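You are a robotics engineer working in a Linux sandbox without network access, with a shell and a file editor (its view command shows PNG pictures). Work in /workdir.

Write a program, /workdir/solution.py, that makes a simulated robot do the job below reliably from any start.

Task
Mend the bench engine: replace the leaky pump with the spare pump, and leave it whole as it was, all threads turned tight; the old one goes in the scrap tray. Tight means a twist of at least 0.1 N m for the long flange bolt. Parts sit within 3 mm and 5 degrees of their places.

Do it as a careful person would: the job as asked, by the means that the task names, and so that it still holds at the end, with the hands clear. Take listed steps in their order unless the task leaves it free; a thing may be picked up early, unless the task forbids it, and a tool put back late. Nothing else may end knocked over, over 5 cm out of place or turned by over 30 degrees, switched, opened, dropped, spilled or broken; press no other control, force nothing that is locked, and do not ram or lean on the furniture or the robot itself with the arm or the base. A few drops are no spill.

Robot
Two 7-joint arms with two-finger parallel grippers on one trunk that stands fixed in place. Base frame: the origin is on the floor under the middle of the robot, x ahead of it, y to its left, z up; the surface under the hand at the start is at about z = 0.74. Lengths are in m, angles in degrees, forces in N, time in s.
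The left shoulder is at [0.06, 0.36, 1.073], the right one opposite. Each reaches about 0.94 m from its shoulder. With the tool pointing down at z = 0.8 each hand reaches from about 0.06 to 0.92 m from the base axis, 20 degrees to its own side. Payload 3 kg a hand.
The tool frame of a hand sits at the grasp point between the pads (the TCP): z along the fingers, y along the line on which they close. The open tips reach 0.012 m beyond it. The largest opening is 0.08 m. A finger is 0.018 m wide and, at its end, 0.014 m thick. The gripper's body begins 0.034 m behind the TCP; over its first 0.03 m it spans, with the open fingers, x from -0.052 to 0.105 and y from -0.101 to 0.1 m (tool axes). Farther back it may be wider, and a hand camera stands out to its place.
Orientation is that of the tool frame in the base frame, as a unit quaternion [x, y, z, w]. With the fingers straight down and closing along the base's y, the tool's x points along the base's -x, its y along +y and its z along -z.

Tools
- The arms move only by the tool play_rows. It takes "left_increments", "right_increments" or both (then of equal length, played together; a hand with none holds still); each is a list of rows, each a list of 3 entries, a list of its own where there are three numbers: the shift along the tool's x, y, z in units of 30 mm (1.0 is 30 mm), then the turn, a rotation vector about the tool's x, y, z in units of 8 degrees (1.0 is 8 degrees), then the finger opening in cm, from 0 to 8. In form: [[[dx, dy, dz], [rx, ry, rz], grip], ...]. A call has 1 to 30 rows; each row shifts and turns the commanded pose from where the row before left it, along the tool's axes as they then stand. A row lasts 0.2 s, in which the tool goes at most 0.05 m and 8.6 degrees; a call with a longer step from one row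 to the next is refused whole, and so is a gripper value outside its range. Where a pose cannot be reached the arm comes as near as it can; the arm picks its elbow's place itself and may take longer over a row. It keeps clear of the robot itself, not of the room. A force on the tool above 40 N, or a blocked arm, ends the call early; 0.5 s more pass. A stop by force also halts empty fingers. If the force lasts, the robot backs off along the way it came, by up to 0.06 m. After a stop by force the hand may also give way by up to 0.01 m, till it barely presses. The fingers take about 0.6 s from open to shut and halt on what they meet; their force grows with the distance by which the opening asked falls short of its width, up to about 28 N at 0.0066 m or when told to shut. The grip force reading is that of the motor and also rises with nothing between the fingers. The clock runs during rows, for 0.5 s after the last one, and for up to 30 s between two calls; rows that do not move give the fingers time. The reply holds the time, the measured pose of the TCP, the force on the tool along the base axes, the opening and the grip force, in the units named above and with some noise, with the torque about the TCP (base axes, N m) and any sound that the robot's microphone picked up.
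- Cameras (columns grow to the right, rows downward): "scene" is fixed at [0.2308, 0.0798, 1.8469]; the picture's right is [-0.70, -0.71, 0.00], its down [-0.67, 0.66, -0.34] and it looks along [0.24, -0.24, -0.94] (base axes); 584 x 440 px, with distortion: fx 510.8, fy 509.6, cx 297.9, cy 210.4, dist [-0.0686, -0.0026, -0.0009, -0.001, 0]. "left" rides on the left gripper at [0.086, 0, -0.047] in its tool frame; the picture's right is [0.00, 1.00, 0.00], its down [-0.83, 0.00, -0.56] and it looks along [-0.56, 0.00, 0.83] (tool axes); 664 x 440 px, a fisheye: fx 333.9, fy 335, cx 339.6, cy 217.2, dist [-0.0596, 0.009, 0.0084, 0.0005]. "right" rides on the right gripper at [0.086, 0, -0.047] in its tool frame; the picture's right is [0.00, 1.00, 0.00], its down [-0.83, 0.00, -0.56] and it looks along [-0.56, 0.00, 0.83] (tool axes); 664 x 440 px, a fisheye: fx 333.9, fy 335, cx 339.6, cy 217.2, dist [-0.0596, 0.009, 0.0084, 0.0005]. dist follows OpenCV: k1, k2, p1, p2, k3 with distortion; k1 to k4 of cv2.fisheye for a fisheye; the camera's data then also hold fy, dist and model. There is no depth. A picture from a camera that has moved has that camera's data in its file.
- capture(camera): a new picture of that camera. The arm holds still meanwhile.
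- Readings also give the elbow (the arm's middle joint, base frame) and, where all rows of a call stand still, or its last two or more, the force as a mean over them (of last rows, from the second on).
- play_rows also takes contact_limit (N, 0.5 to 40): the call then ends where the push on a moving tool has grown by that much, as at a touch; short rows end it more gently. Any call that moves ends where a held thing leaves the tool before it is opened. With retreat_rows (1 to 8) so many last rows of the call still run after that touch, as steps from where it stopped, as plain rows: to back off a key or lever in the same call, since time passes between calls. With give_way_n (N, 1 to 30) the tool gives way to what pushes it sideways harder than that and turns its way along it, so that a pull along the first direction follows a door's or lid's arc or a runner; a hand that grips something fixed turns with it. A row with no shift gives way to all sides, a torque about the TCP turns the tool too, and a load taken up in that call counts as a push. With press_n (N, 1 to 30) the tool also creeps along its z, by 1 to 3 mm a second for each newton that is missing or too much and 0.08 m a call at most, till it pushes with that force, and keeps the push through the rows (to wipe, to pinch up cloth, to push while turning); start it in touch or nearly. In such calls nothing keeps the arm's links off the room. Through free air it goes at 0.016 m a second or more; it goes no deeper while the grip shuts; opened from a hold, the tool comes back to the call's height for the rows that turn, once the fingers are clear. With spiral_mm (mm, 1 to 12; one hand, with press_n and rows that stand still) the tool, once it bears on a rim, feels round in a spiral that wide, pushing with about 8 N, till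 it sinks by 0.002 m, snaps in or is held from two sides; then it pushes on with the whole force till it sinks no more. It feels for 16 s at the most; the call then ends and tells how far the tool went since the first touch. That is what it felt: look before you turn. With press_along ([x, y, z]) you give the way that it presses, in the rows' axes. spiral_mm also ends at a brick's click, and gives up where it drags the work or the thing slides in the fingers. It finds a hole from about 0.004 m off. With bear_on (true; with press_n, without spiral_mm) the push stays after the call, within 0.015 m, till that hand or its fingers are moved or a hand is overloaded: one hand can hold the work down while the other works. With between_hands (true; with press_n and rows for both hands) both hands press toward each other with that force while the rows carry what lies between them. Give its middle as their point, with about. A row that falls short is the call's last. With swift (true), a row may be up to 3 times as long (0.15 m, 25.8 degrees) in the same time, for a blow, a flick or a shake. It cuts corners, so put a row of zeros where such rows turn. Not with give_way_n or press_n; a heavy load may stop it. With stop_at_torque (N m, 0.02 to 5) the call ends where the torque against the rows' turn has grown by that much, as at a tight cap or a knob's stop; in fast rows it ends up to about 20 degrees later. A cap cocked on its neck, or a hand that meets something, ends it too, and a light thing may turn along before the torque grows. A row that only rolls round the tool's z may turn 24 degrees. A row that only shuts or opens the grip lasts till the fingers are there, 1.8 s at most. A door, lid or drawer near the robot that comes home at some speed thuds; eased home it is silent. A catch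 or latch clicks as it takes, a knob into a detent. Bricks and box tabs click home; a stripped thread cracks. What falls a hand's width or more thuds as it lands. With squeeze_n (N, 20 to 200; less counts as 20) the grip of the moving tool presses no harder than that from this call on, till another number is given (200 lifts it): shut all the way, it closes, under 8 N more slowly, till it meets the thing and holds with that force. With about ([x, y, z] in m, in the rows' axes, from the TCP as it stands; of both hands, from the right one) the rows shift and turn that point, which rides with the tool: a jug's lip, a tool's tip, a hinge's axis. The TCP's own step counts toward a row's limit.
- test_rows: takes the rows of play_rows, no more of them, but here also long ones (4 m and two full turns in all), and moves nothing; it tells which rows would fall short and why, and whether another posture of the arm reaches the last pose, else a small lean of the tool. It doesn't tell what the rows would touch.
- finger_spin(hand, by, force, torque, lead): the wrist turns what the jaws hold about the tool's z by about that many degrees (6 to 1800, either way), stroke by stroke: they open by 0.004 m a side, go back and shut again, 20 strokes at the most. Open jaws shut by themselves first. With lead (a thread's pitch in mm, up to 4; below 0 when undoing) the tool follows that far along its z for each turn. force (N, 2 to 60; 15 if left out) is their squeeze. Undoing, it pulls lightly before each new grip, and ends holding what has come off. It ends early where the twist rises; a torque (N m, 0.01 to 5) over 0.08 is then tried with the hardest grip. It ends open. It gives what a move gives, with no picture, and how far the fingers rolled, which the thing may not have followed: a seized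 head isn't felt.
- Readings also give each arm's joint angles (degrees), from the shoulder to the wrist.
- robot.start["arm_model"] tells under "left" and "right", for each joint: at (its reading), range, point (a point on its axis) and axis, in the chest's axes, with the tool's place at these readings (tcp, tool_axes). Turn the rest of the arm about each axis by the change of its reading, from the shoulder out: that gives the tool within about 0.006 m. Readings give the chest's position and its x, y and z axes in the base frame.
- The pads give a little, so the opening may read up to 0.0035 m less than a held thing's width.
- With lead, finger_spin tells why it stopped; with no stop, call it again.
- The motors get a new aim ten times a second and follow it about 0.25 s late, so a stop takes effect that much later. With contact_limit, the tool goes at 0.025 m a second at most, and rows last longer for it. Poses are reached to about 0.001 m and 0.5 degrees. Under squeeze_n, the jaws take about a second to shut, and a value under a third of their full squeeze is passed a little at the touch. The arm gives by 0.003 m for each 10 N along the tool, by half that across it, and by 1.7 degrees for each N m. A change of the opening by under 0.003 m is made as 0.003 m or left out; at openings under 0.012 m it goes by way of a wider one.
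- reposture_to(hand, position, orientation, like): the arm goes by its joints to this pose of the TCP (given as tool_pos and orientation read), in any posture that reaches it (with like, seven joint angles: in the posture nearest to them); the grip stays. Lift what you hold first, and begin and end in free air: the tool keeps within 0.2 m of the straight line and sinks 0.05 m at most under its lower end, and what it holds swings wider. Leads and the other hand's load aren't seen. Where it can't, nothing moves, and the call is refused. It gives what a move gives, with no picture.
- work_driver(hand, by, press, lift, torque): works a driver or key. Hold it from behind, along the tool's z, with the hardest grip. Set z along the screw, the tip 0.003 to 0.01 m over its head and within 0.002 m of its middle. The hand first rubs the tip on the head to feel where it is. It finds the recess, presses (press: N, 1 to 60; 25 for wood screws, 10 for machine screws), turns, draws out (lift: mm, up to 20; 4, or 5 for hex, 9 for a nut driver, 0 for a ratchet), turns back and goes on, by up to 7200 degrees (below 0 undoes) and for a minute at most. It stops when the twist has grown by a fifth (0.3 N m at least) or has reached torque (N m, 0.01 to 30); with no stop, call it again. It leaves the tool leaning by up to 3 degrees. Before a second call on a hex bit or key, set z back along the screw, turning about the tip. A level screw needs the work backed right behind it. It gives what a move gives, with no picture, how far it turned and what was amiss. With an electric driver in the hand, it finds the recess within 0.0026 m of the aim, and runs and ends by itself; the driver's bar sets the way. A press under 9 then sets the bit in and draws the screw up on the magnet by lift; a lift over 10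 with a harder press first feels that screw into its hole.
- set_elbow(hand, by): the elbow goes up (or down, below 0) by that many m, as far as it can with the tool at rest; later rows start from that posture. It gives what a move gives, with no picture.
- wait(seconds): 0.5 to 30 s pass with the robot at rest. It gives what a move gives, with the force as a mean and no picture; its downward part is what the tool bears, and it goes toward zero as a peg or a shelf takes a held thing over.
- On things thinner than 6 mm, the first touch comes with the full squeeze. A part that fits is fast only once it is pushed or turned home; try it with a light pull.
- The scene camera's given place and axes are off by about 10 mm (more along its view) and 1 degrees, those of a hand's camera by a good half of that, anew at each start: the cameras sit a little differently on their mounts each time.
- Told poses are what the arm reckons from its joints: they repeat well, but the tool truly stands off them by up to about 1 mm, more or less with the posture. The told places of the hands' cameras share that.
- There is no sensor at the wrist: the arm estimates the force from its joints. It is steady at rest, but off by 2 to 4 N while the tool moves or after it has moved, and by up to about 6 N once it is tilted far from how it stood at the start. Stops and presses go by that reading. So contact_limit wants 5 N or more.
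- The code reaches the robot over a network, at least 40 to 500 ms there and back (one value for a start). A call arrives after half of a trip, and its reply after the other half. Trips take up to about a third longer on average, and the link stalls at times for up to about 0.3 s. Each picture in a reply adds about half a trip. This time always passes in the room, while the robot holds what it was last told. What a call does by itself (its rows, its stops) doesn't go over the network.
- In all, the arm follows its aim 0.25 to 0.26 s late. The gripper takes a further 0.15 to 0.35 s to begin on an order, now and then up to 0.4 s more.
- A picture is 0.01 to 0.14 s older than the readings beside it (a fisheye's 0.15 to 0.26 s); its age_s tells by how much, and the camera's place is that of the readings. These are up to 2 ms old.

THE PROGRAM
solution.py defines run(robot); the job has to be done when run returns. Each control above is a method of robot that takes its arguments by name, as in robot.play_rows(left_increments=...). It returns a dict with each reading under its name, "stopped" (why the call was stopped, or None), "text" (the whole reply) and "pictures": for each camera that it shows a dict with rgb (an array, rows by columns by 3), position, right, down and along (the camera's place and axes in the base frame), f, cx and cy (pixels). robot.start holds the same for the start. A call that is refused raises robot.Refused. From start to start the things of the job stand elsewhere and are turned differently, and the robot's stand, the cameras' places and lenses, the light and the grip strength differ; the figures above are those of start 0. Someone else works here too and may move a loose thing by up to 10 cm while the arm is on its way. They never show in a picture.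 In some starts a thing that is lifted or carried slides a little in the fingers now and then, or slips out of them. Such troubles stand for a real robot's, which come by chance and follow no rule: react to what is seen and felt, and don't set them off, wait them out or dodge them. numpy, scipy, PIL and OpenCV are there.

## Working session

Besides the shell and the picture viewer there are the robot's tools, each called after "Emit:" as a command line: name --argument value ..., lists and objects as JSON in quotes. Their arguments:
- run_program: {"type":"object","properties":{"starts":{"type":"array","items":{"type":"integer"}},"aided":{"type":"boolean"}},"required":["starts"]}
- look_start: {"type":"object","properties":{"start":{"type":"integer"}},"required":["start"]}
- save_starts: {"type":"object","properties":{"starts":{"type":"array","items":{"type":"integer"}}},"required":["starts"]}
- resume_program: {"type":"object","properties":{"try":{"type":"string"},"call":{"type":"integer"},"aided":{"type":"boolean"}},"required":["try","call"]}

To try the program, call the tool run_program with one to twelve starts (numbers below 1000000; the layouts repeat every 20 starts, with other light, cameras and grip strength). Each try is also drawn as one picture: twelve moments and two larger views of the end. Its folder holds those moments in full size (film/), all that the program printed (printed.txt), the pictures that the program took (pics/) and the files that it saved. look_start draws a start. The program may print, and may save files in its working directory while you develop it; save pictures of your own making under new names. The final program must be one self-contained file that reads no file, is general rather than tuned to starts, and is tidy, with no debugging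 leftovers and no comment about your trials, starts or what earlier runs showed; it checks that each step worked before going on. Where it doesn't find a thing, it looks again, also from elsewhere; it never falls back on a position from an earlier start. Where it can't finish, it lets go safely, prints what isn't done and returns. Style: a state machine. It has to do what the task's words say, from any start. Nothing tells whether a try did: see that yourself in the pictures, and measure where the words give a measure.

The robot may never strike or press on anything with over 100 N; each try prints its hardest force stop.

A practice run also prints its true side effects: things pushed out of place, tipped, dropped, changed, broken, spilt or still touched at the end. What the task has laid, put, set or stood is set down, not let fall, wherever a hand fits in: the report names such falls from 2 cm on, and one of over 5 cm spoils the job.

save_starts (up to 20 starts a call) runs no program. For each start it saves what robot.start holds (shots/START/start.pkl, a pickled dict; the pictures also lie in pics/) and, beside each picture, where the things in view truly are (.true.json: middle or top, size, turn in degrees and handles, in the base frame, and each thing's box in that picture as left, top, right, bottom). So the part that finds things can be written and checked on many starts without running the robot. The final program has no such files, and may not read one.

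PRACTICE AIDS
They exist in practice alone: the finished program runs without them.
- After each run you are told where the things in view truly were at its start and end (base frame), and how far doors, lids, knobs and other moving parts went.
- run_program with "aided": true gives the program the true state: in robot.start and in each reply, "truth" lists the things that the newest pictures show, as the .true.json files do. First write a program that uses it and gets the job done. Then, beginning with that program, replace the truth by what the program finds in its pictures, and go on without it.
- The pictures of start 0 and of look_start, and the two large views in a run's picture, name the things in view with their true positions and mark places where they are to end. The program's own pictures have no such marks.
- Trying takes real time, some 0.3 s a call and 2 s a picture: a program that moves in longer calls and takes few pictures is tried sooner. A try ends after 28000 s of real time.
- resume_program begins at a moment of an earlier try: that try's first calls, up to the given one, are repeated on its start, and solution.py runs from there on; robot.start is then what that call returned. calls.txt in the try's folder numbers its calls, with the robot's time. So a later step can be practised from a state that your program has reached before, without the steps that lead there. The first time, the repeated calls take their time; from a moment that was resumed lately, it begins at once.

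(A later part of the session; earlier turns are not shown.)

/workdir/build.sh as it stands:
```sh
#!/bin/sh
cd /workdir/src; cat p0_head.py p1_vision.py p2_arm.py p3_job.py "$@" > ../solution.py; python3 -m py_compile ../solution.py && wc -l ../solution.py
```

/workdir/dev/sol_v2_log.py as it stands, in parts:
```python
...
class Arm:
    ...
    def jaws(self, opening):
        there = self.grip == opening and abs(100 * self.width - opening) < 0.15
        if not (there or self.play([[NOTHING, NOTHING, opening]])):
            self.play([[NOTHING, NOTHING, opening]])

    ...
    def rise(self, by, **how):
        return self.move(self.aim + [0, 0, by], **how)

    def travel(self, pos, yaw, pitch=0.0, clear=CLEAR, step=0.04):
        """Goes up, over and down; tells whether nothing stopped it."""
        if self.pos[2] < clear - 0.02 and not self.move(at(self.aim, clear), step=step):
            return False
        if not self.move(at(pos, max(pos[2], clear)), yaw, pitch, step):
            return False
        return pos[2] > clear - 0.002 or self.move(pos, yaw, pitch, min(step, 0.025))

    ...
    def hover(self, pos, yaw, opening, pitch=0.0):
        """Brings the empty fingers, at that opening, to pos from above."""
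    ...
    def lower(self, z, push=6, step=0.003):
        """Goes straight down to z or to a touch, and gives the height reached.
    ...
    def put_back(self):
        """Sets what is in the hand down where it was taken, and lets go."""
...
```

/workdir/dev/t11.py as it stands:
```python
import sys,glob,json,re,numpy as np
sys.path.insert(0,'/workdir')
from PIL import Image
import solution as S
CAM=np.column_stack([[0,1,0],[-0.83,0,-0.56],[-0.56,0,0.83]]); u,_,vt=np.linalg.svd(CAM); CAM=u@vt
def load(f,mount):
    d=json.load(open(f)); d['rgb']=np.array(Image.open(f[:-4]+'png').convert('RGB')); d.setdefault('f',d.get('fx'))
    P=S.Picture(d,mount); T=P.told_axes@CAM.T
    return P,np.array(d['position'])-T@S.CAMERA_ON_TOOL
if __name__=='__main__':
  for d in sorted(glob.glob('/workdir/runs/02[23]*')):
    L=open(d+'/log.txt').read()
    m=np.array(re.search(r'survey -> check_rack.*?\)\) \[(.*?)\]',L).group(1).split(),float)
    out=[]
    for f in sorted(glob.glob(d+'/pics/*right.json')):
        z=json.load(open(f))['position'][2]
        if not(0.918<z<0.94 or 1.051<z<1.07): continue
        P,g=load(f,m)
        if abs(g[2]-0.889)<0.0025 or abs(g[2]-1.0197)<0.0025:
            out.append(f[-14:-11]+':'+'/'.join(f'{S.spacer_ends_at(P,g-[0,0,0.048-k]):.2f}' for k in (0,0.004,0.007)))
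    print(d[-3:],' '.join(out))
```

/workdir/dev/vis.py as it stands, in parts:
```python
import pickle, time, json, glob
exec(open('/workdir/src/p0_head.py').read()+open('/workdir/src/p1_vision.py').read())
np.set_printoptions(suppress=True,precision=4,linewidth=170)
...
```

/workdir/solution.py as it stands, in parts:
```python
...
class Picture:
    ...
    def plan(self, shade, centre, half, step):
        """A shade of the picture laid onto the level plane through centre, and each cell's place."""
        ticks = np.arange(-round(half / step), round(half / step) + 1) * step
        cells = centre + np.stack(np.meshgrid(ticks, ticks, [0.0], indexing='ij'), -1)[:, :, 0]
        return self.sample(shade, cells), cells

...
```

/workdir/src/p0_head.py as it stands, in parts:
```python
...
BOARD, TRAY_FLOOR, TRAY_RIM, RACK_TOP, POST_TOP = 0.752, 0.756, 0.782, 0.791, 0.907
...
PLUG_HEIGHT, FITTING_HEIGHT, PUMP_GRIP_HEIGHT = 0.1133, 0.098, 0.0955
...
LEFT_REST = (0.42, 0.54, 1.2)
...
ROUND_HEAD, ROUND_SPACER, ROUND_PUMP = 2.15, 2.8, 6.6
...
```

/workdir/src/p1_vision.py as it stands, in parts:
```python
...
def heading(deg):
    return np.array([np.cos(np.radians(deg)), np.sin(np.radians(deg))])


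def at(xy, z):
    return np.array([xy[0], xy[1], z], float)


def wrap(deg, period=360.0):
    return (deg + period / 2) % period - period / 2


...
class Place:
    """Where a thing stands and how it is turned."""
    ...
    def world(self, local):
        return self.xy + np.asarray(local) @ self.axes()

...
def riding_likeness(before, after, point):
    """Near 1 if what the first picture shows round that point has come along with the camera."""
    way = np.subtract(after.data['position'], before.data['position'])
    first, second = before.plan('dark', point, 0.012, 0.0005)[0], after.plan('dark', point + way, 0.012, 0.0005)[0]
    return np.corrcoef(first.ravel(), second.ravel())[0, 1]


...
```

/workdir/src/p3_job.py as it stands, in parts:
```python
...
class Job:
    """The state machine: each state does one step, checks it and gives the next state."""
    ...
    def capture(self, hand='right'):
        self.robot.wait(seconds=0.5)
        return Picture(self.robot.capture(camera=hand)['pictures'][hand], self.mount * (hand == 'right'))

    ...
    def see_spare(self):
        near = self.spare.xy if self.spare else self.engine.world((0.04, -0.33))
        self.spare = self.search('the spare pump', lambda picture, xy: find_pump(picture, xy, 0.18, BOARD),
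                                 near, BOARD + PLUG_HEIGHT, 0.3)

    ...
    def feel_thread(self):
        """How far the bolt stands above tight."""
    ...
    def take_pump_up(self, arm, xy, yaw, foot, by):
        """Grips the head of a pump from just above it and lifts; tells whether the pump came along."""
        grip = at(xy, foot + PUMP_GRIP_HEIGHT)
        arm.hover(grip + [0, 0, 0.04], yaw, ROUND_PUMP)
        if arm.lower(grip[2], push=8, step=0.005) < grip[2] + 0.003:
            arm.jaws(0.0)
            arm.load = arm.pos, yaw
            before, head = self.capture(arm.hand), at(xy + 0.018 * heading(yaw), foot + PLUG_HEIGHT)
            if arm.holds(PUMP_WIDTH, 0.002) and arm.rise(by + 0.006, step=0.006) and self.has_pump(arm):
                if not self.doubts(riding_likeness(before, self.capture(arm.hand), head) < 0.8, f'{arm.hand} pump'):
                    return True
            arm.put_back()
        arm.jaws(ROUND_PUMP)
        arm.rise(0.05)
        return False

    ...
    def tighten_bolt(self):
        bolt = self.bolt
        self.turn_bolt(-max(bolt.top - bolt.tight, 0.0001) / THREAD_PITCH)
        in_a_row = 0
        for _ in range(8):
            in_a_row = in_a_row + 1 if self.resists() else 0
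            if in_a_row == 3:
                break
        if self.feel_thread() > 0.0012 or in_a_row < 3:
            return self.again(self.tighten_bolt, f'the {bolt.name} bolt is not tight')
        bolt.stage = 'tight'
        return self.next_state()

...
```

```bash
cd /workdir; for i in 15 16 17 18; do echo "--- $i"; cat src/dev_e$i.py; done; ls runs | tr '\n' ' '
```

```text
--- 15
def run(robot):
    np.set_printoptions(suppress=True, precision=3, linewidth=200)
    o = [o for o in robot.start['truth'] if o['name'] == 'leaky pump'][0]; S = Place(np.array([o['centre'][0] - 0.016, o['centre'][1]]), 0)
    L, R = Arm(robot, 'left'), Arm(robot, 'right')
    L.travel(np.array(LEFT_REST), 0)
    def show(t): print(t, int(R.reply['time_s']), R.pos, np.round(R.reading('elbow'), 2), np.round(R.reading('joint angles')).astype(int), (R.reply['stopped'] or '')[:150])
    def el(by):
        try:
            R.reply = robot.set_elbow(hand='right', by=by); R.aim, R.aim_axes = R.pos, R.axes; show('elbow')
            return [l for l in R.reply['text'].split('\n') if not l.startswith(('left_', 'right_', 'time_s', 'chest'))]
        except robot.Refused as e: print('refused', e)
    show('start'); R.jaws(2.8)
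    for k in range(2):
        R.travel(at(S.world((0.1, 0)), 1.03), 180); show('A180')
        R.travel(at(S.world((-0.05, 0.075)), 1.03), 90); show('B90')
        R.travel(at(S.world((-0.084, -0.17)), CLEAR), 90); show('over')
        if k: print(el(0.3)); el(0.3)
        R.travel(at(S.world((-0.084, -0.17)), 0.875), 90); show('rack')
--- 16


def run(robot):
    np.set_printoptions(suppress=True, precision=3, linewidth=200)
    o = [o for o in robot.start['truth'] if o['name'] == 'leaky pump'][0]; S = Place(np.array([o['centre'][0] - 0.016, o['centre'][1]]), 0)
    L, R = Arm(robot, 'left'), Arm(robot, 'right')
    L.travel(np.array(LEFT_REST), 0)
    def show(t): print(t, int(R.reply['time_s']), R.pos, np.round(R.reading('elbow'), 2), np.round(R.reading('joint angles')).astype(int), (R.reply['stopped'] or '')[:150], 'REACH' if 'reach' in R.reply['text'] else '')
    def rep(like):
        try:
            R.reply = robot.reposture_to(hand='right', position=R.pos.tolist(), orientation=R.reading('orientation'), like=like); R.aim, R.aim_axes = R.pos, R.axes; show('repost')
            print([l for l in R.reply['text'].split('\n') if not l.startswith(('left_', 'right_', 'time_s', 'chest'))])
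        except robot.Refused as e: print('refused', e)
    show('start'); R.jaws(2.8)
    for like in ([25, -30, -40, 140, -20, 70, -20], [45, -45, -70, 140, -50, 70, -20]):
        R.travel(at(S.world((-0.05, -0.075)), CLEAR + 0.04), 90); show('over engine')
        rep(like)
        R.travel(at(S.world((0.1, 0)), 1.03), 180); show('A180')
        R.travel(at(S.world((-0.084, -0.17)), CLEAR), 90); show('over')
        R.travel(at(S.world((-0.084, -0.17)), 0.875), 90); show('rack')
        R.rise(-0.036, step=0.003, contact_limit=8); show('low')
        R.travel(at(S.world((-0.05, 0.075)), 1.03), 90); show('B90')
        R.travel(at(S.world((-0.084, -0.215)), CLEAR), 90); show('over')
        R.travel(at(S.world((-0.084, -0.215)), 0.85), 90); show('rack')
--- 17


def run(robot):
    np.set_printoptions(suppress=True, precision=3, linewidth=200)
    o = [o for o in robot.start['truth'] if o['name'] == 'leaky pump'][0]; S = Place(np.array([o['centre'][0] - 0.016, o['centre'][1]]), 0)
    L, R = Arm(robot, 'left'), Arm(robot, 'right')
    L.travel(np.array(LEFT_REST), 0)
    def show(t): print(t, int(R.reply['time_s']), R.pos, np.round(R.reading('elbow'), 2), np.round(R.reading('joint angles')).astype(int), (R.reply['stopped'] or '')[:150], 'REACH' if 'reach' in R.reply['text'] else '')
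    def el(by):
        R.reply = robot.set_elbow(hand='right', by=by); R.aim, R.aim_axes = R.pos, R.axes; show('elbow')
    show('start'); R.jaws(2.8)
    for y, pitch in ((-0.17, -20), (-0.17, -15), (-0.17, -10), (-0.17, -5), (-0.215, 0), (-0.26, 0)):
        R.travel(at(S.world((-0.05, -0.075)), CLEAR), 90); el(0.3)
        h = S.world((-0.084, y))
        R.travel(at(h, 0.875), 90, pitch); show(f'rack {y} {pitch}')
        R.move(at(h, 0.839), 90, pitch, step=0.003, contact_limit=8); show('low')
        R.move(at(h, 0.812), 90, pitch, step=0.003, contact_limit=8); show('lower')
        R.move(at(h, CLEAR), 90, pitch); show('up')
--- 18


def run(robot):
    np.set_printoptions(suppress=True, precision=4, linewidth=200)
    o = [o for o in robot.start['truth'] if o['name'] == 'leaky pump'][0]; S = Place(np.array([o['centre'][0] - 0.016, o['centre'][1]]), 0)
    L, R = Arm(robot, 'left'), Arm(robot, 'right')
    L.travel(np.array(LEFT_REST), 0)
    for name, post, combos in (('right', (-0.05, -0.075), ((90, 0), (90, -10), (90, 10))), ('front', (0.1, 0), ((180, 0), (180, -10))),
                               ('left', (-0.05, 0.075), ((90, 0), (90, 5), (90, 10), (90, 15), (80, 0), (70, 0), (100, 0)))):
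        for yaw, pitch in combos:
            R.hover(at(S.world(post), 1.005), yaw, ROUND_SPACER, pitch)
            z = R.lower(0.94, push=6)
            print(name, yaw, pitch, z, R.pos[:2] - S.world(post), R.reading('force'), R.reading('moment'))
            R.move(at(S.world(post), 1.02))
002_start0 003_start0 004_start0 005_start0 005_start1 006_start0 007_start0 008_start0 009_start0 010_start0 011_start0 012_start0 013_start0 014_start1 014_start11 014_start13 014_start14 014_start15 014_start17 014_start2 014_start3 014_start4 014_start5 014_start7 014_start9 015_start26 015_start28 015_start30 015_start32 015_start36 015_start38 015_start39 015_start41 015_start43 015_start47 015_start54 015_start7 016_start0 016_start1 016_start13 016_start15 017_start1 017_start13 017_start15 017_start7 018_start13 018_start7 018_start9 019_start13 020_start11 020_start13 020_start16 021_start13 022_start11 022_start13 022_start14 022_start17 022_start18 022_start4 023_start100 023_start102 023_start103 023_start105 023_start106 023_start108 023_start109 023_start110 023_start112 023_start116 023_start119 023_start133 024_start3 025_start203 025_start206 025_start223 025_start226 025_start243 025_start246 025_start263 025_start266 025_start283 025_start286 025_start303 025_start306 
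```

```bash
cd /workdir; cat > src/dev_e20.py <<'E'


def run(robot):
    np.set_printoptions(suppress=True, precision=4, linewidth=200)
    J = Job(robot); R = J.right
    J.left.travel(np.array(LEFT_REST), 0)
    o = [o for o in robot.start['truth'] if o['name'] == 'leaky pump'][0]; J.engine = Place(np.array([o['centre'][0] - 0.016, o['centre'][1]]), 0)
    def truth():
        tr = robot.capture(camera='right').get('truth') or []
        return [(np.round(1000 * (np.array(o['centre']) - R.pos)), o['yaw'], o['tilt']) for o in tr if o['name'] == 'spare pump']
    for high in (0.0, 0.009, 0.018, 0.022):
        J.see_spare()
        yaw = wrap(J.spare.yaw - 80, 180) + 80
        grip = at(J.spare.xy, BOARD + PUMP_GRIP_HEIGHT + high)
        R.hover(grip + [0, 0, 0.04], yaw, ROUND_PUMP); R.lower(grip[2], push=8, step=0.005); R.jaws(0.0); R.load = R.pos, yaw
        before = J.capture(); head = at(J.spare.xy + 0.018 * heading(yaw), BOARD + PLUG_HEIGHT)
        if not high: first, head0 = before, head
        print(high, 'grip', R.width, truth())
        R.rise(0.066, step=0.006); after = J.capture()
        print('  lift', R.width, truth(), 'ride', round(riding_likeness(before, after, head), 2), 'vs first', round(riding_likeness(first, after, head0), 2))
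        if high in (0.009,): R.put_back(); R.rise(0.05); continue
        R.travel(at(J.engine.world((0, -0.18)), 1.16), 180, step=0.02); print('  carry', R.width, truth())
        R.put_back(); R.rise(0.05); print('  back', truth())
E
./build.sh dev_e20.py
```

```text
954 ../solution.py
```

Emit:
run_program --starts '[1,7,13,15,3,6]' --aided true

```text
start 1: the program ran to its end; ended at 164 s after 103 calls; force stops 0; side effects: none; picture: runs/026_start1/film.png
truly, at the start (base frame, m): spare pump middle [0.601, -0.208, 0.808], turned -54.0 degrees; spacer middle [0.464, 0.215, 0.945], turned -90.0 degrees; spacer middle [0.464, 0.065, 0.945], turned -90.0 degrees; spacer middle [0.614, 0.14, 0.945], turned -90.0 degrees; long flange bolt middle [0.464, 0.215, 0.939], turned -90.0 degrees; long flange bolt middle [0.464, 0.065, 0.939], turned -90.0 degrees; long flange bolt middle [0.614, 0.14, 0.939], turned -90.0 degrees; leaky pump middle [0.53, 0.14, 0.963], turned -90.0 degrees; swap scrap top [0.555, 0.425, 0.756], turned -90.0 degrees; bench engine middle [0.56, 0.14, 0.846], turned -90.0 degrees; scrap tray middle [0.555, 0.425, 0.767], turned -90.0 degrees
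truly, at the end (base frame, m): spare pump middle [0.622, -0.196, 0.808], turned -53.0 degrees; spacer middle [0.464, 0.215, 0.945], turned -90.0 degrees; spacer middle [0.464, 0.065, 0.945], turned -90.0 degrees; spacer middle [0.614, 0.14, 0.945], turned -90.0 degrees; long flange bolt middle [0.464, 0.215, 0.939], turned -90.0 degrees; long flange bolt middle [0.464, 0.065, 0.939], turned -90.0 degrees; long flange bolt middle [0.614, 0.14, 0.939], turned -90.0 degrees; leaky pump middle [0.53, 0.14, 0.963], turned -90.0 degrees; swap scrap top [0.555, 0.425, 0.756], turned -90.0 degrees; bench engine middle [0.56, 0.14, 0.846], turned -90.0 degrees; engine board middle [0.555, 0.14, 0.766], turned -90.0 degrees
0.0 grip 0.0439 [(array([  7.,   4., -40.]), -54.0, 0)]
  lift 0.0439 [(array([  7.,   5., -40.]), -54.0, 1)] ride 0.86 vs first 0.86
  carry 0.0439 [(array([ -9.,  -0., -40.]), 90.0, 3)]
  back [(array([  8.,   5., -93.]), -54.0, 0)]
0.009 grip 0.0439 [(array([  5.,   4., -49.]), -54.0, 0)]
  lift 0.0439 [(array([  6.,   5., -49.]), -54.0, 1)] ride 0.97 vs first -0.59
0.018 grip 0.0439 [(array([  6.,   4., -58.]), -54.0, 0)]
  lift 0.0439 [(array([  8.,   6., -58.]), -54.0, 3)] ride 0.8 vs first -0.78
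  carry 0.0439 [(array([-13.,  -0., -58.]), 90.0, 5)]
  back [(array([  13.,    8., -114.]), -54.0, 0)]
0.022 grip 0.0439 [(array([  6.,   5., -61.]), -53.0, 0)]
  lift 0.0439 [(array([  8.,   7., -62.]), -53.0, 3)] ride 0.94 vs first -0.73
  carry 0.0439 [(array([-16.,  -0., -61.]), 90.0, 8)]
  back [(array([  15.,   12., -121.]), -53.0, 0)]

start 7: the program ran to its end; ended at 179 s after 93 calls; force stops 0; side effects: none; picture: runs/026_start7/film.png
truly, at the start (base frame, m): spare pump middle [0.629, -0.504, 0.808], turned 55.0 degrees; spacer middle [0.564, -0.085, 0.945], turned -90.0 degrees; spacer middle [0.564, -0.235, 0.945], turned -90.0 degrees; spacer middle [0.714, -0.16, 0.945], turned -90.0 degrees; long flange bolt middle [0.564, -0.085, 0.939], turned -90.0 degrees; long flange bolt middle [0.564, -0.235, 0.939], turned -90.0 degrees; long flange bolt middle [0.714, -0.16, 0.939], turned -90.0 degrees; leaky pump middle [0.63, -0.16, 0.963], turned -90.0 degrees; swap scrap top [0.655, 0.125, 0.756], turned -90.0 degrees; bench engine middle [0.66, -0.16, 0.846], turned -90.0 degrees
truly, at the end (base frame, m): spare pump middle [0.631, -0.505, 0.808], turned 58.0 degrees; spacer middle [0.564, -0.085, 0.945], turned -90.0 degrees; spacer middle [0.564, -0.235, 0.945], turned -90.0 degrees; spacer middle [0.714, -0.16, 0.945], turned -90.0 degrees; long flange bolt middle [0.564, -0.085, 0.939], turned -90.0 degrees; long flange bolt middle [0.564, -0.235, 0.939], turned -90.0 degrees; long flange bolt middle [0.714, -0.16, 0.939], turned -90.0 degrees; leaky pump middle [0.63, -0.16, 0.963], turned -90.0 degrees; swap scrap top [0.655, 0.125, 0.756], turned -90.0 degrees; bench engine middle [0.66, -0.16, 0.846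], turned -90.0 degrees; folded orange t-shirt middle [0.743, -0.571, 0.57], turned -179.0 degrees; engine board middle [0.655, -0.16, 0.766], turned -90.0 degrees; folded orange t-shirt middle [0.749, -0.565, 0.551], turned 179.0 degrees; mat middle [0.745, -0.48, 0.535], turned -180.0 degrees; dish middle [0.66, -0.285, 0.561], turned -180.0 degrees
0.0 grip 0.044 [(array([-14.,   9., -39.]), 55.0, 0)]
  lift 0.044 [(array([-14.,  10., -40.]), 55.0, 0)] ride 0.94 vs first 0.94
  carry 0.044 [(array([-16.,   0., -40.]), 90.0, 0)]
  back [(array([-13.,   9., -87.]), 55.0, 0)]
0.009 grip 0.044 [(array([-14.,   9., -49.]), 55.0, 0)]
  lift 0.044 [(array([-13.,   9., -48.]), 55.0, 0)] ride 0.98 vs first -0.53
0.018 grip 0.044 [(array([-14.,  10., -57.]), 56.0, 0)]
  lift 0.044 [(array([-13.,  10., -58.]), 56.0, 0)] ride 0.99 vs first -0.18
  carry 0.044 [(array([-16.,   0., -57.]), 90.0, 0)]
  back [(array([ -14.,    9., -103.]), 56.0, 0)]
0.022 grip 0.044 [(array([-14.,   9., -62.]), 56.0, 0)]
  lift 0.044 [(array([-14.,  10., -62.]), 56.0, 0)] ride 0.99 vs first -0.46
  carry 0.044 [(array([-17.,  -0., -61.]), 90.0, 0)]
  back [(array([ -17.,    5., -118.]), 58.0, 0)]

start 13: the program ran to its end; ended at 203 s after 93 calls; force stops 0; side effects: none; picture: runs/026_start13/film.png
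truly, at the start (base frame, m): spare pump middle [0.554, -0.476, 0.808], turned -88.0 degrees; spacer middle [0.364, -0.085, 0.945], turned -90.0 degrees; spacer middle [0.364, -0.235, 0.945], turned -90.0 degrees; spacer middle [0.514, -0.16, 0.945], turned -90.0 degrees; long flange bolt middle [0.364, -0.085, 0.939], turned -90.0 degrees; long flange bolt middle [0.364, -0.235, 0.939], turned -90.0 degrees; long flange bolt middle [0.514, -0.16, 0.939], turned -90.0 degrees; leaky pump middle [0.43, -0.16, 0.963], turned -90.0 degrees; swap scrap top [0.455, 0.125, 0.756], turned -90.0 degrees; bench engine middle [0.46, -0.16, 0.846], turned -90.0 degrees; scrap tray middle [0.455, 0.125, 0.767], turned -90.0 degrees; pump change leaflet middle [0.737, -0.074, 0.873], turned -88.0 degrees; engine board middle [0.455, -0.16, 0.766], turned -90.0 degrees
truly, at the end (base frame, m): spare pump middle [0.558, -0.482, 0.808], turned -88.0 degrees; spacer middle [0.364, -0.085, 0.945], turned -90.0 degrees; spacer middle [0.364, -0.235, 0.945], turned -90.0 degrees; spacer middle [0.514, -0.16, 0.945], turned -90.0 degrees; long flange bolt middle [0.364, -0.085, 0.939], turned -90.0 degrees; long flange bolt middle [0.364, -0.235, 0.939], turned -90.0 degrees; long flange bolt middle [0.514, -0.16, 0.939], turned -90.0 degrees; leaky pump middle [0.43, -0.16, 0.963], turned -90.0 degrees; swap scrap top [0.455, 0.125, 0.756], turned -90.0 degrees; bench engine middle [0.46, -0.16, 0.846], turned -90.0 degrees; engine board middle [0.455, -0.16, 0.766], turned -90.0 degrees; orange t-shirt middle [0.967, -0.533, 0.786], its own corners (two of the hem, then the upper outer ends) [[0.868, -0.49, 0.742], [0.9, -0.509, 0.741], [0.87, -0.573, 0.77], [0.87, -0.559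, 0.744]], the middle of its top edge [1.025, -0.555, 0.819], 12% lying open
0.0 grip 0.044 [(array([ 14.,   2., -40.]), -88.0, 0)]
  lift 0.044 [(array([ 14.,   2., -40.]), -88.0, 0)] ride 0.99 vs first 0.99
  carry 0.044 [(array([-14.,   1., -41.]), 90.0, 1)]
  back [(array([ 15.,   2., -88.]), -88.0, 0)]
0.009 grip 0.044 [(array([ 15.,   2., -50.]), -88.0, 0)]
  lift 0.044 [(array([ 15.,   2., -49.]), -88.0, 0)] ride 1.0 vs first 0.48
0.018 grip 0.044 [(array([ 15.,   2., -59.]), -88.0, 0)]
  lift 0.044 [(array([ 15.,   2., -59.]), -88.0, 0)] ride 0.96 vs first 0.06
  carry 0.044 [(array([-15.,   0., -59.]), 90.0, 1)]
  back [(array([  17.,    2., -107.]), -88.0, 0)]
0.022 grip 0.044 [(array([ 15.,   2., -61.]), -88.0, 0)]
  lift 0.044 [(array([ 15.,   2., -61.]), -88.0, 0)] ride 0.97 vs first -0.01
  carry 0.044 [(array([-15.,   1., -61.]), 90.0, 1)]
  back [(array([  16.,    1., -109.]), -88.0, 0)]

start 15: the program ran to its end; ended at 157 s after 95 calls; force stops 0; side effects: none; picture: runs/026_start15/film.png
truly, at the start (base frame, m): spare pump middle [0.553, -0.325, 0.808], turned -100.0 degrees; spacer middle [0.464, 0.015, 0.945], turned -90.0 degrees; spacer middle [0.464, -0.135, 0.945], turned -90.0 degrees; spacer middle [0.614, -0.06, 0.945], turned -90.0 degrees; long flange bolt middle [0.464, 0.015, 0.939], turned -90.0 degrees; long flange bolt middle [0.464, -0.135, 0.939], turned -90.0 degrees; long flange bolt middle [0.614, -0.06, 0.939], turned -90.0 degrees; leaky pump middle [0.53, -0.06, 0.963], turned -90.0 degrees; swap scrap top [0.555, 0.225, 0.756], turned -90.0 degrees; bench engine middle [0.56, -0.06, 0.846], turned -90.0 degrees; scrap tray middle [0.555, 0.225, 0.767], turned -90.0 degrees
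truly, at the end (base frame, m): spare pump middle [0.553, -0.328, 0.808], turned -98.0 degrees; spacer middle [0.464, 0.015, 0.945], turned -90.0 degrees; spacer middle [0.464, -0.135, 0.945], turned -90.0 degrees; spacer middle [0.614, -0.06, 0.945], turned -90.0 degrees; long flange bolt middle [0.464, 0.015, 0.939], turned -90.0 degrees; long flange bolt middle [0.464, -0.135, 0.939], turned -90.0 degrees; long flange bolt middle [0.614, -0.06, 0.939], turned -90.0 degrees; leaky pump middle [0.53, -0.06, 0.963], turned -90.0 degrees; swap scrap top [0.555, 0.225, 0.756], turned -90.0 degrees; bench engine middle [0.56, -0.06, 0.846], turned -90.0 degrees; engine board middle [0.555, -0.06, 0.766], turned -90.0 degrees
0.0 grip 0.044 [(array([ 16.,  -3., -39.]), -100.0, 0)]
  lift 0.044 [(array([ 18.,  -2., -39.]), -100.0, 0)] ride 0.76 vs first 0.76
  carry 0.044 [(array([ 17.,   0., -39.]), -90.0, 0)]
  back [(array([ 17.,  -4., -89.]), -100.0, 0)]
0.009 grip 0.044 [(array([ 15.,  -3., -48.]), -99.0, 0)]
  lift 0.044 [(array([ 16.,  -3., -48.]), -99.0, 0)] ride 0.97 vs first -0.1
0.018 grip 0.044 [(array([ 16.,  -2., -58.]), -99.0, 0)]
  lift 0.044 [(array([ 17.,  -2., -58.]), -99.0, 0)] ride 0.92 vs first 0.05
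  carry 0.044 [(array([-16.,  -0., -58.]), 89.0, 0)]
  back [(array([  17.,   -2., -105.]), -99.0, 0)]
0.022 grip 0.044 [(array([ 16.,  -2., -61.]), -99.0, 0)]
  lift 0.044 [(array([ 16.,  -2., -60.]), -99.0, 0)] ride 0.99 vs first 0.08
  carry 0.0438 [(array([-14.,   0., -65.]), 90.0, 0)]
  back [(array([  16.,   -2., -116.]), -98.0, 0)]

start 3: the program ran to its end; ended at 153 s after 91 calls; force stops 1, the hardest at 40 N; side effects: none; picture: runs/026_start3/film.png
truly, at the start (base frame, m): spare pump middle [0.613, -0.451, 0.808], turned -150.0 degrees; spacer middle [0.514, 0.015, 0.945], turned -90.0 degrees; spacer middle [0.514, -0.135, 0.945], turned -90.0 degrees; spacer middle [0.664, -0.06, 0.945], turned -90.0 degrees; long flange bolt middle [0.514, 0.015, 0.939], turned -90.0 degrees; long flange bolt middle [0.514, -0.135, 0.939], turned -90.0 degrees; long flange bolt middle [0.664, -0.06, 0.939], turned -90.0 degrees; leaky pump middle [0.58, -0.06, 0.963], turned -90.0 degrees; swap scrap top [0.605, 0.225, 0.756], turned -90.0 degrees; bench engine middle [0.61, -0.06, 0.846], turned -90.0 degrees
truly, at the end (base frame, m): spare pump middle [0.609, -0.45, 0.808], turned -149.0 degrees; spacer middle [0.514, 0.015, 0.945], turned -90.0 degrees; spacer middle [0.514, -0.135, 0.945], turned -90.0 degrees; spacer middle [0.664, -0.06, 0.945], turned -90.0 degrees; long flange bolt middle [0.514, 0.015, 0.939], turned -90.0 degrees; long flange bolt middle [0.514, -0.135, 0.939], turned -90.0 degrees; long flange bolt middle [0.664, -0.06, 0.939], turned -90.0 degrees; leaky pump middle [0.58, -0.06, 0.963], turned -90.0 degrees; swap scrap top [0.605, 0.225, 0.756], turned -90.0 degrees
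0.0 grip 0.044 [(array([  5., -11., -39.]), -151.0, 0)]
  lift 0.044 [(array([  6.,  -9., -39.]), -151.0, 0)] ride 0.97 vs first 0.97
  carry 0.044 [(array([ 12.,   1., -40.]), -90.0, 0)]
  back [(array([  7., -10., -88.]), -151.0, 0)]
0.009 grip 0.044 [(array([  5., -10., -49.]), -151.0, 0)]
  lift 0.044 [(array([  6., -10., -49.]), -151.0, 0)] ride 0.84 vs first 0.19
0.018 grip 0.044 [(array([  5., -10., -59.]), -151.0, 0)]
  lift 0.044 [(array([  6.,  -9., -59.]), -151.0, 0)] ride 0.94 vs first 0.1
  carry 0.0438 [(array([ 11.,   1., -65.]), -90.0, 0)]
  back [(array([   7.,   -8., -118.]), -150.0, 0)]
0.022 grip 0.0438 [(array([  7., -10., -62.]), -150.0, 0)]
  lift 0.0438 [(array([  6., -10., -62.]), -150.0, 0)] ride 0.99 vs first 0.09
  carry 0.0 [(array([   8.,   -6., -226.]), -149.0, 0)]
  back [(array([   8.,   -6., -276.]), -149.0, 0)]

start 6: the program ran to its end; ended at 165 s after 95 calls; force stops 0; side effects: none; picture: runs/026_start6/film.png
truly, at the start (base frame, m): spare pump middle [0.612, -0.512, 0.808], turned -170.0 degrees; spacer middle [0.514, -0.035, 0.945], turned -90.0 degrees; spacer middle [0.514, -0.185, 0.945], turned -90.0 degrees; spacer middle [0.664, -0.11, 0.945], turned -90.0 degrees; long flange bolt middle [0.514, -0.035, 0.939], turned -90.0 degrees; long flange bolt middle [0.514, -0.185, 0.939], turned -90.0 degrees; long flange bolt middle [0.664, -0.11, 0.939], turned -90.0 degrees; leaky pump middle [0.58, -0.11, 0.963], turned -90.0 degrees; swap scrap top [0.605, 0.175, 0.756], turned -90.0 degrees; bench engine middle [0.61, -0.11, 0.846], turned -90.0 degrees; scrap tray middle [0.605, 0.175, 0.767], turned -90.0 degrees
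truly, at the end (base frame, m): spare pump middle [0.611, -0.511, 0.808], turned -169.0 degrees; spacer middle [0.514, -0.035, 0.945], turned -90.0 degrees; spacer middle [0.514, -0.185, 0.945], turned -90.0 degrees; spacer middle [0.664, -0.11, 0.945], turned -90.0 degrees; long flange bolt middle [0.514, -0.035, 0.939], turned -90.0 degrees; long flange bolt middle [0.514, -0.185, 0.939], turned -90.0 degrees; long flange bolt middle [0.664, -0.11, 0.939], turned -90.0 degrees; leaky pump middle [0.58, -0.11, 0.963], turned -90.0 degrees; swap scrap top [0.605, 0.175, 0.756], turned -90.0 degrees; bench engine middle [0.61, -0.11, 0.846], turned -90.0 degrees; engine board middle [0.605, -0.11, 0.766], turned -90.0 degrees
0.0 grip 0.044 [(array([  3., -17., -39.]), -170.0, 0)]
  lift 0.044 [(array([  4., -18., -39.]), -169.0, 0)] ride 0.7 vs first 0.7
  carry 0.044 [(array([ 18.,   0., -40.]), -90.0, 0)]
  back [(array([  3., -19., -86.]), -170.0, 0)]
0.009 grip 0.044 [(array([  3., -18., -48.]), -170.0, 0)]
  lift 0.044 [(array([  4., -17., -49.]), -170.0, 0)] ride 0.46 vs first -0.41
0.018 grip 0.044 [(array([  3., -17., -57.]), -170.0, 0)]
  lift 0.044 [(array([  3., -16., -57.]), -170.0, 0)] ride 0.73 vs first -0.69
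  carry 0.044 [(array([ 17.,   0., -58.]), -90.0, 0)]
  back [(array([   4.,  -16., -109.]), -170.0, 0)]
0.022 grip 0.044 [(array([  4., -17., -61.]), -170.0, 0)]
  lift 0.044 [(array([  4., -17., -62.]), -169.0, 0)] ride 0.85 vs first -0.85
  carry 0.044 [(array([ 18.,  -0., -63.]), -90.0, 0)]
  back [(array([  -1.,  -15., -118.]), -169.0, 0)]
```

```bash
cd /workdir; cat dev/mont.py; python3 - <<'E'
import glob,json
for s in (6,15,1):
    print(s,[(f[-14:-11],round(json.load(open(f))['position'][2],3)) for f in sorted(glob.glob(f'runs/026_start{s}/pics/*right.json'))])
E
```

```text
import sys
from PIL import Image
def mont(files, out, cols=2, scale=1.0, rot=False):
    ims=[Image.open(f).convert('RGB') for f in files]
    if rot: ims=[i.rotate(180) for i in ims]
    ims=[i.resize((int(i.width*scale),int(i.height*scale)),Image.LANCZOS) for i in ims]
    w=max(i.width for i in ims);h=max(i.height for i in ims)
    m=Image.new('RGB',(w*cols,h*((len(ims)+cols-1)//cols)))
    for j,i in enumerate(ims): m.paste(i,((j%cols)*w,(j//cols)*h))
    m.save(out)
if __name__=='__main__':
    out,cols,scale=sys.argv[1],int(sys.argv[2]),float(sys.argv[3])
    mont(sys.argv[4:],out,cols,scale)
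6 [('000', 1.184), ('005', 1.146), ('014', 0.893), ('015', 0.893), ('018', 0.958), ('019', 0.958), ('023', 1.207), ('032', 0.941), ('037', 1.146), ('045', 0.903), ('046', 0.903), ('050', 0.969), ('051', 0.969), ('060', 1.145), ('068', 0.911), ('069', 0.911), ('072', 0.977), ('073', 0.977), ('077', 1.206), ('086', 0.964), ('091', 1.147), ('098', 0.916), ('099', 0.916), ('103', 0.981), ('104', 0.981), ('107', 1.207), ('118', 0.973)]
15 [('000', 1.276), ('005', 1.147), ('015', 0.894), ('016', 0.894), ('020', 0.96), ('021', 0.96), ('025', 1.206), ('033', 0.945), ('039', 1.146), ('046', 0.903), ('047', 0.903), ('051', 0.969), ('052', 0.969), ('062', 1.146), ('069', 0.912), ('071', 0.912), ('074', 0.977), ('075', 0.977), ('080', 1.205), ('088', 0.96), ('093', 1.146), ('100', 0.915), ('101', 0.915), ('104', 0.981), ('105', 0.981), ('109', 1.205), ('118', 0.97)]
1 [('000', 1.233), ('004', 1.147), ('016', 0.894), ('017', 0.894), ('020', 0.96), ('021', 0.96), ('025', 1.207), ('035', 0.947), ('040', 1.146), ('048', 0.903), ('049', 0.903), ('053', 0.969), ('054', 0.969), ('069', 1.146), ('077', 0.913), ('078', 0.913), ('081', 0.978), ('082', 0.978), ('086', 1.206), ('095', 0.968), ('100', 1.146), ('107', 0.916), ('108', 0.916), ('111', 0.982), ('113', 0.982), ('116', 1.206), ('126', 0.976)]
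```

```bash
cd /workdir; P=runs/026_start6/pics; Q=runs/026_start15/pics; python3 dev/mont.py /tmp/m.png 2 0.8 $P/014_right.png $P/018_right.png $P/045_right.png $P/050_right.png $Q/015_right.png $Q/020_right.png
```

```text
(no output)
```

View /tmp/m.png

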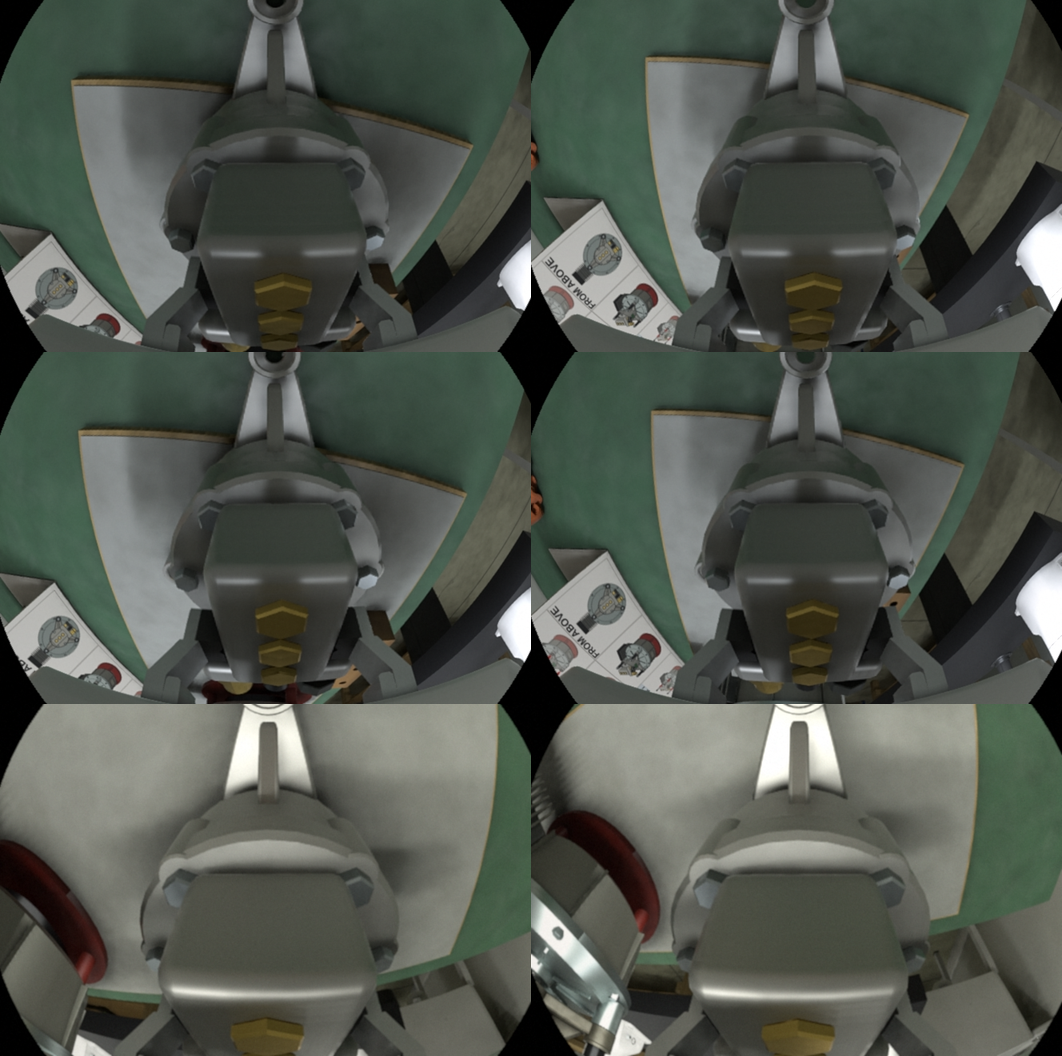

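```bash
cd /workdir; cat > dev/t12.py <<'E'
import sys,glob,json,re,numpy as np
sys.path.insert(0,'/workdir'); sys.path.insert(0,'/workdir/dev')
import solution as S
from t11 import load, CAM
def sink(before, after, point, shade, half):
    way = np.subtract(after.data['position'], before.data['position'])
    first = before.plan(shade, point, half, 0.001)[0].ravel()
    drops = np.arange(0, 0.03, 0.001)
    like = [np.corrcoef(first, after.plan(shade, point + way - [0,0,d], half, 0.001)[0].ravel())[0,1] for d in drops]
    return f'{1000*drops[np.argmax(like)]:.0f}({max(like):.2f}/{like[0]:.2f})'
for d in sorted(glob.glob('/workdir/runs/026*')):
    fs=sorted(glob.glob(d+'/pics/*right.json')); z=[json.load(open(f))['position'][2] for f in fs]
    pairs=[(fs[i],fs[i+2]) for i in range(len(fs)-2) if z[i]<0.92 and abs(z[i+1]-z[i])<0.001 and 0.06<z[i+2]-z[i]<0.07]
    P=[(load(a,np.zeros(6)),load(b,np.zeros(6))) for a,b in pairs]
    for shade,half,fw in (('brass',0.02,0.03),('brass',0.015,0.025)):
        def pt(pg):
            p,g=pg; t=np.array(p.data['position'])-g; t[2]=0; return g+fw*t/np.linalg.norm(t)+[0,0,S.PLUG_HEIGHT-S.PUMP_GRIP_HEIGHT]
        same=[sink(a[0],b[0],pt(a)-[0,0,h],shade,half) for (a,b),h in zip(P,(0,.009,.018,.022))]
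        diff=[sink(P[0][0][0],b[0],pt(P[0][0]),shade,half) for a,b in P[1:]]
        print(d[-3:],half,'same',*same,'diff',*diff)
E
python3 dev/t12.py
```

```text
rt1 0.02 same 1(0.95/0.92) 0(0.98/0.98) 2(0.99/0.92) 2(0.99/0.95) diff 11(0.98/0.58) 22(0.98/0.42) 25(0.98/0.30)
rt1 0.015 same 1(0.98/0.95) 0(0.98/0.98) 2(0.99/0.90) 2(0.99/0.94) diff 11(0.98/0.54) 23(0.98/0.40) 25(0.98/0.33)
t13 0.02 same 0(0.99/0.99) 0(0.99/0.99) 0(0.99/0.99) 0(1.00/1.00) diff 8(0.98/0.62) 17(0.96/0.43) 19(0.95/0.41)
t13 0.015 same 0(0.99/0.99) 0(1.00/1.00) 0(0.99/0.99) 0(1.00/1.00) diff 8(0.98/0.55) 17(0.96/0.47) 19(0.95/0.44)
t15 0.02 same 0(0.98/0.98) 0(0.99/0.99) 1(0.98/0.97) 0(1.00/1.00) diff 0(0.28/0.28) 0(0.38/0.38) 0(0.35/0.35)
t15 0.015 same 0(0.98/0.98) 0(0.99/0.99) 1(0.98/0.97) 0(1.00/1.00) diff 0(0.19/0.19) 0(0.33/0.33) 0(0.32/0.32)
rt3 0.02 same 0(0.99/0.99) 0(0.99/0.99) 0(1.00/1.00) 0(1.00/1.00) diff 9(0.97/0.67) 18(0.93/0.39) 20(0.92/0.33)
rt3 0.015 same 0(0.99/0.99) 0(0.98/0.98) 0(1.00/1.00) 0(1.00/1.00) diff 9(0.96/0.65) 18(0.92/0.43) 21(0.90/0.31)
rt6 0.02 same 0(0.97/0.97) 0(0.99/0.99) 0(0.99/0.99) 0(1.00/1.00) diff 7(0.98/0.69) 13(0.95/0.42) 16(0.93/0.29)
rt6 0.015 same 0(0.97/0.97) 0(1.00/1.00) 0(0.99/0.99) 0(0.99/0.99) diff 7(0.98/0.75) 13(0.96/0.34) 17(0.95/0.20)
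rt7 0.02 same 0(0.99/0.99) 0(0.99/0.99) 0(0.99/0.99) 0(0.99/0.99) diff 9(0.98/0.61) 17(0.96/0.41) 22(0.96/0.23)
rt7 0.015 same 0(0.99/0.99) 0(0.99/0.99) 0(0.99/0.99) 0(1.00/1.00) diff 9(0.98/0.54) 17(0.97/0.33) 22(0.97/0.19)
```

```bash
cd /workdir; python3 - <<'E'
def sub(path, a, b):
    s=open(path).read(); assert s.count(a)==1,(path,a,s.count(a)); open(path,'w').write(s.replace(a,b))
V,J,H='src/p1_vision.py','src/p3_job.py','src/p0_head.py'
sub(V,'''    """Near 1 if what the first picture shows round that point has come along with the camera."""''','''    """Near 1 if the brass that the first picture shows round that point has come along with the camera."""''')
sub(V,"before.plan('dark', point, 0.012, 0.0005)[0], after.plan('dark', point + way, 0.012, 0.0005)[0]","before.plan('brass', point, 0.02, 0.001)[0], after.plan('brass', point + way, 0.02, 0.001)[0]")
sub(J,"before, head = self.capture(arm.hand), at(xy + 0.018 * heading(yaw), foot + PLUG_HEIGHT)","before, plugs = self.capture(arm.hand), at(xy + 0.03 * heading(yaw), foot + PLUG_HEIGHT)")
sub(J,"self.capture(arm.hand), head) < 0.8","self.capture(arm.hand), plugs) < 0.8")
sub(J,"if self.feel_thread() > 0.0012 or in_a_row < 3:","if self.feel_thread() > 0.0016 or in_a_row < 3:")
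E
cat > src/dev_veto.py <<'E'

# ---- forced vetoes: every first lift of a thing is doubted
def _doubts(self, slid, what):
    self.tries[what] += 1
    return self.tries[what] <= 1
Job.doubts = _doubts
E
./build.sh dev_log.py dev_veto.py
```

```text
974 ../solution.py
```

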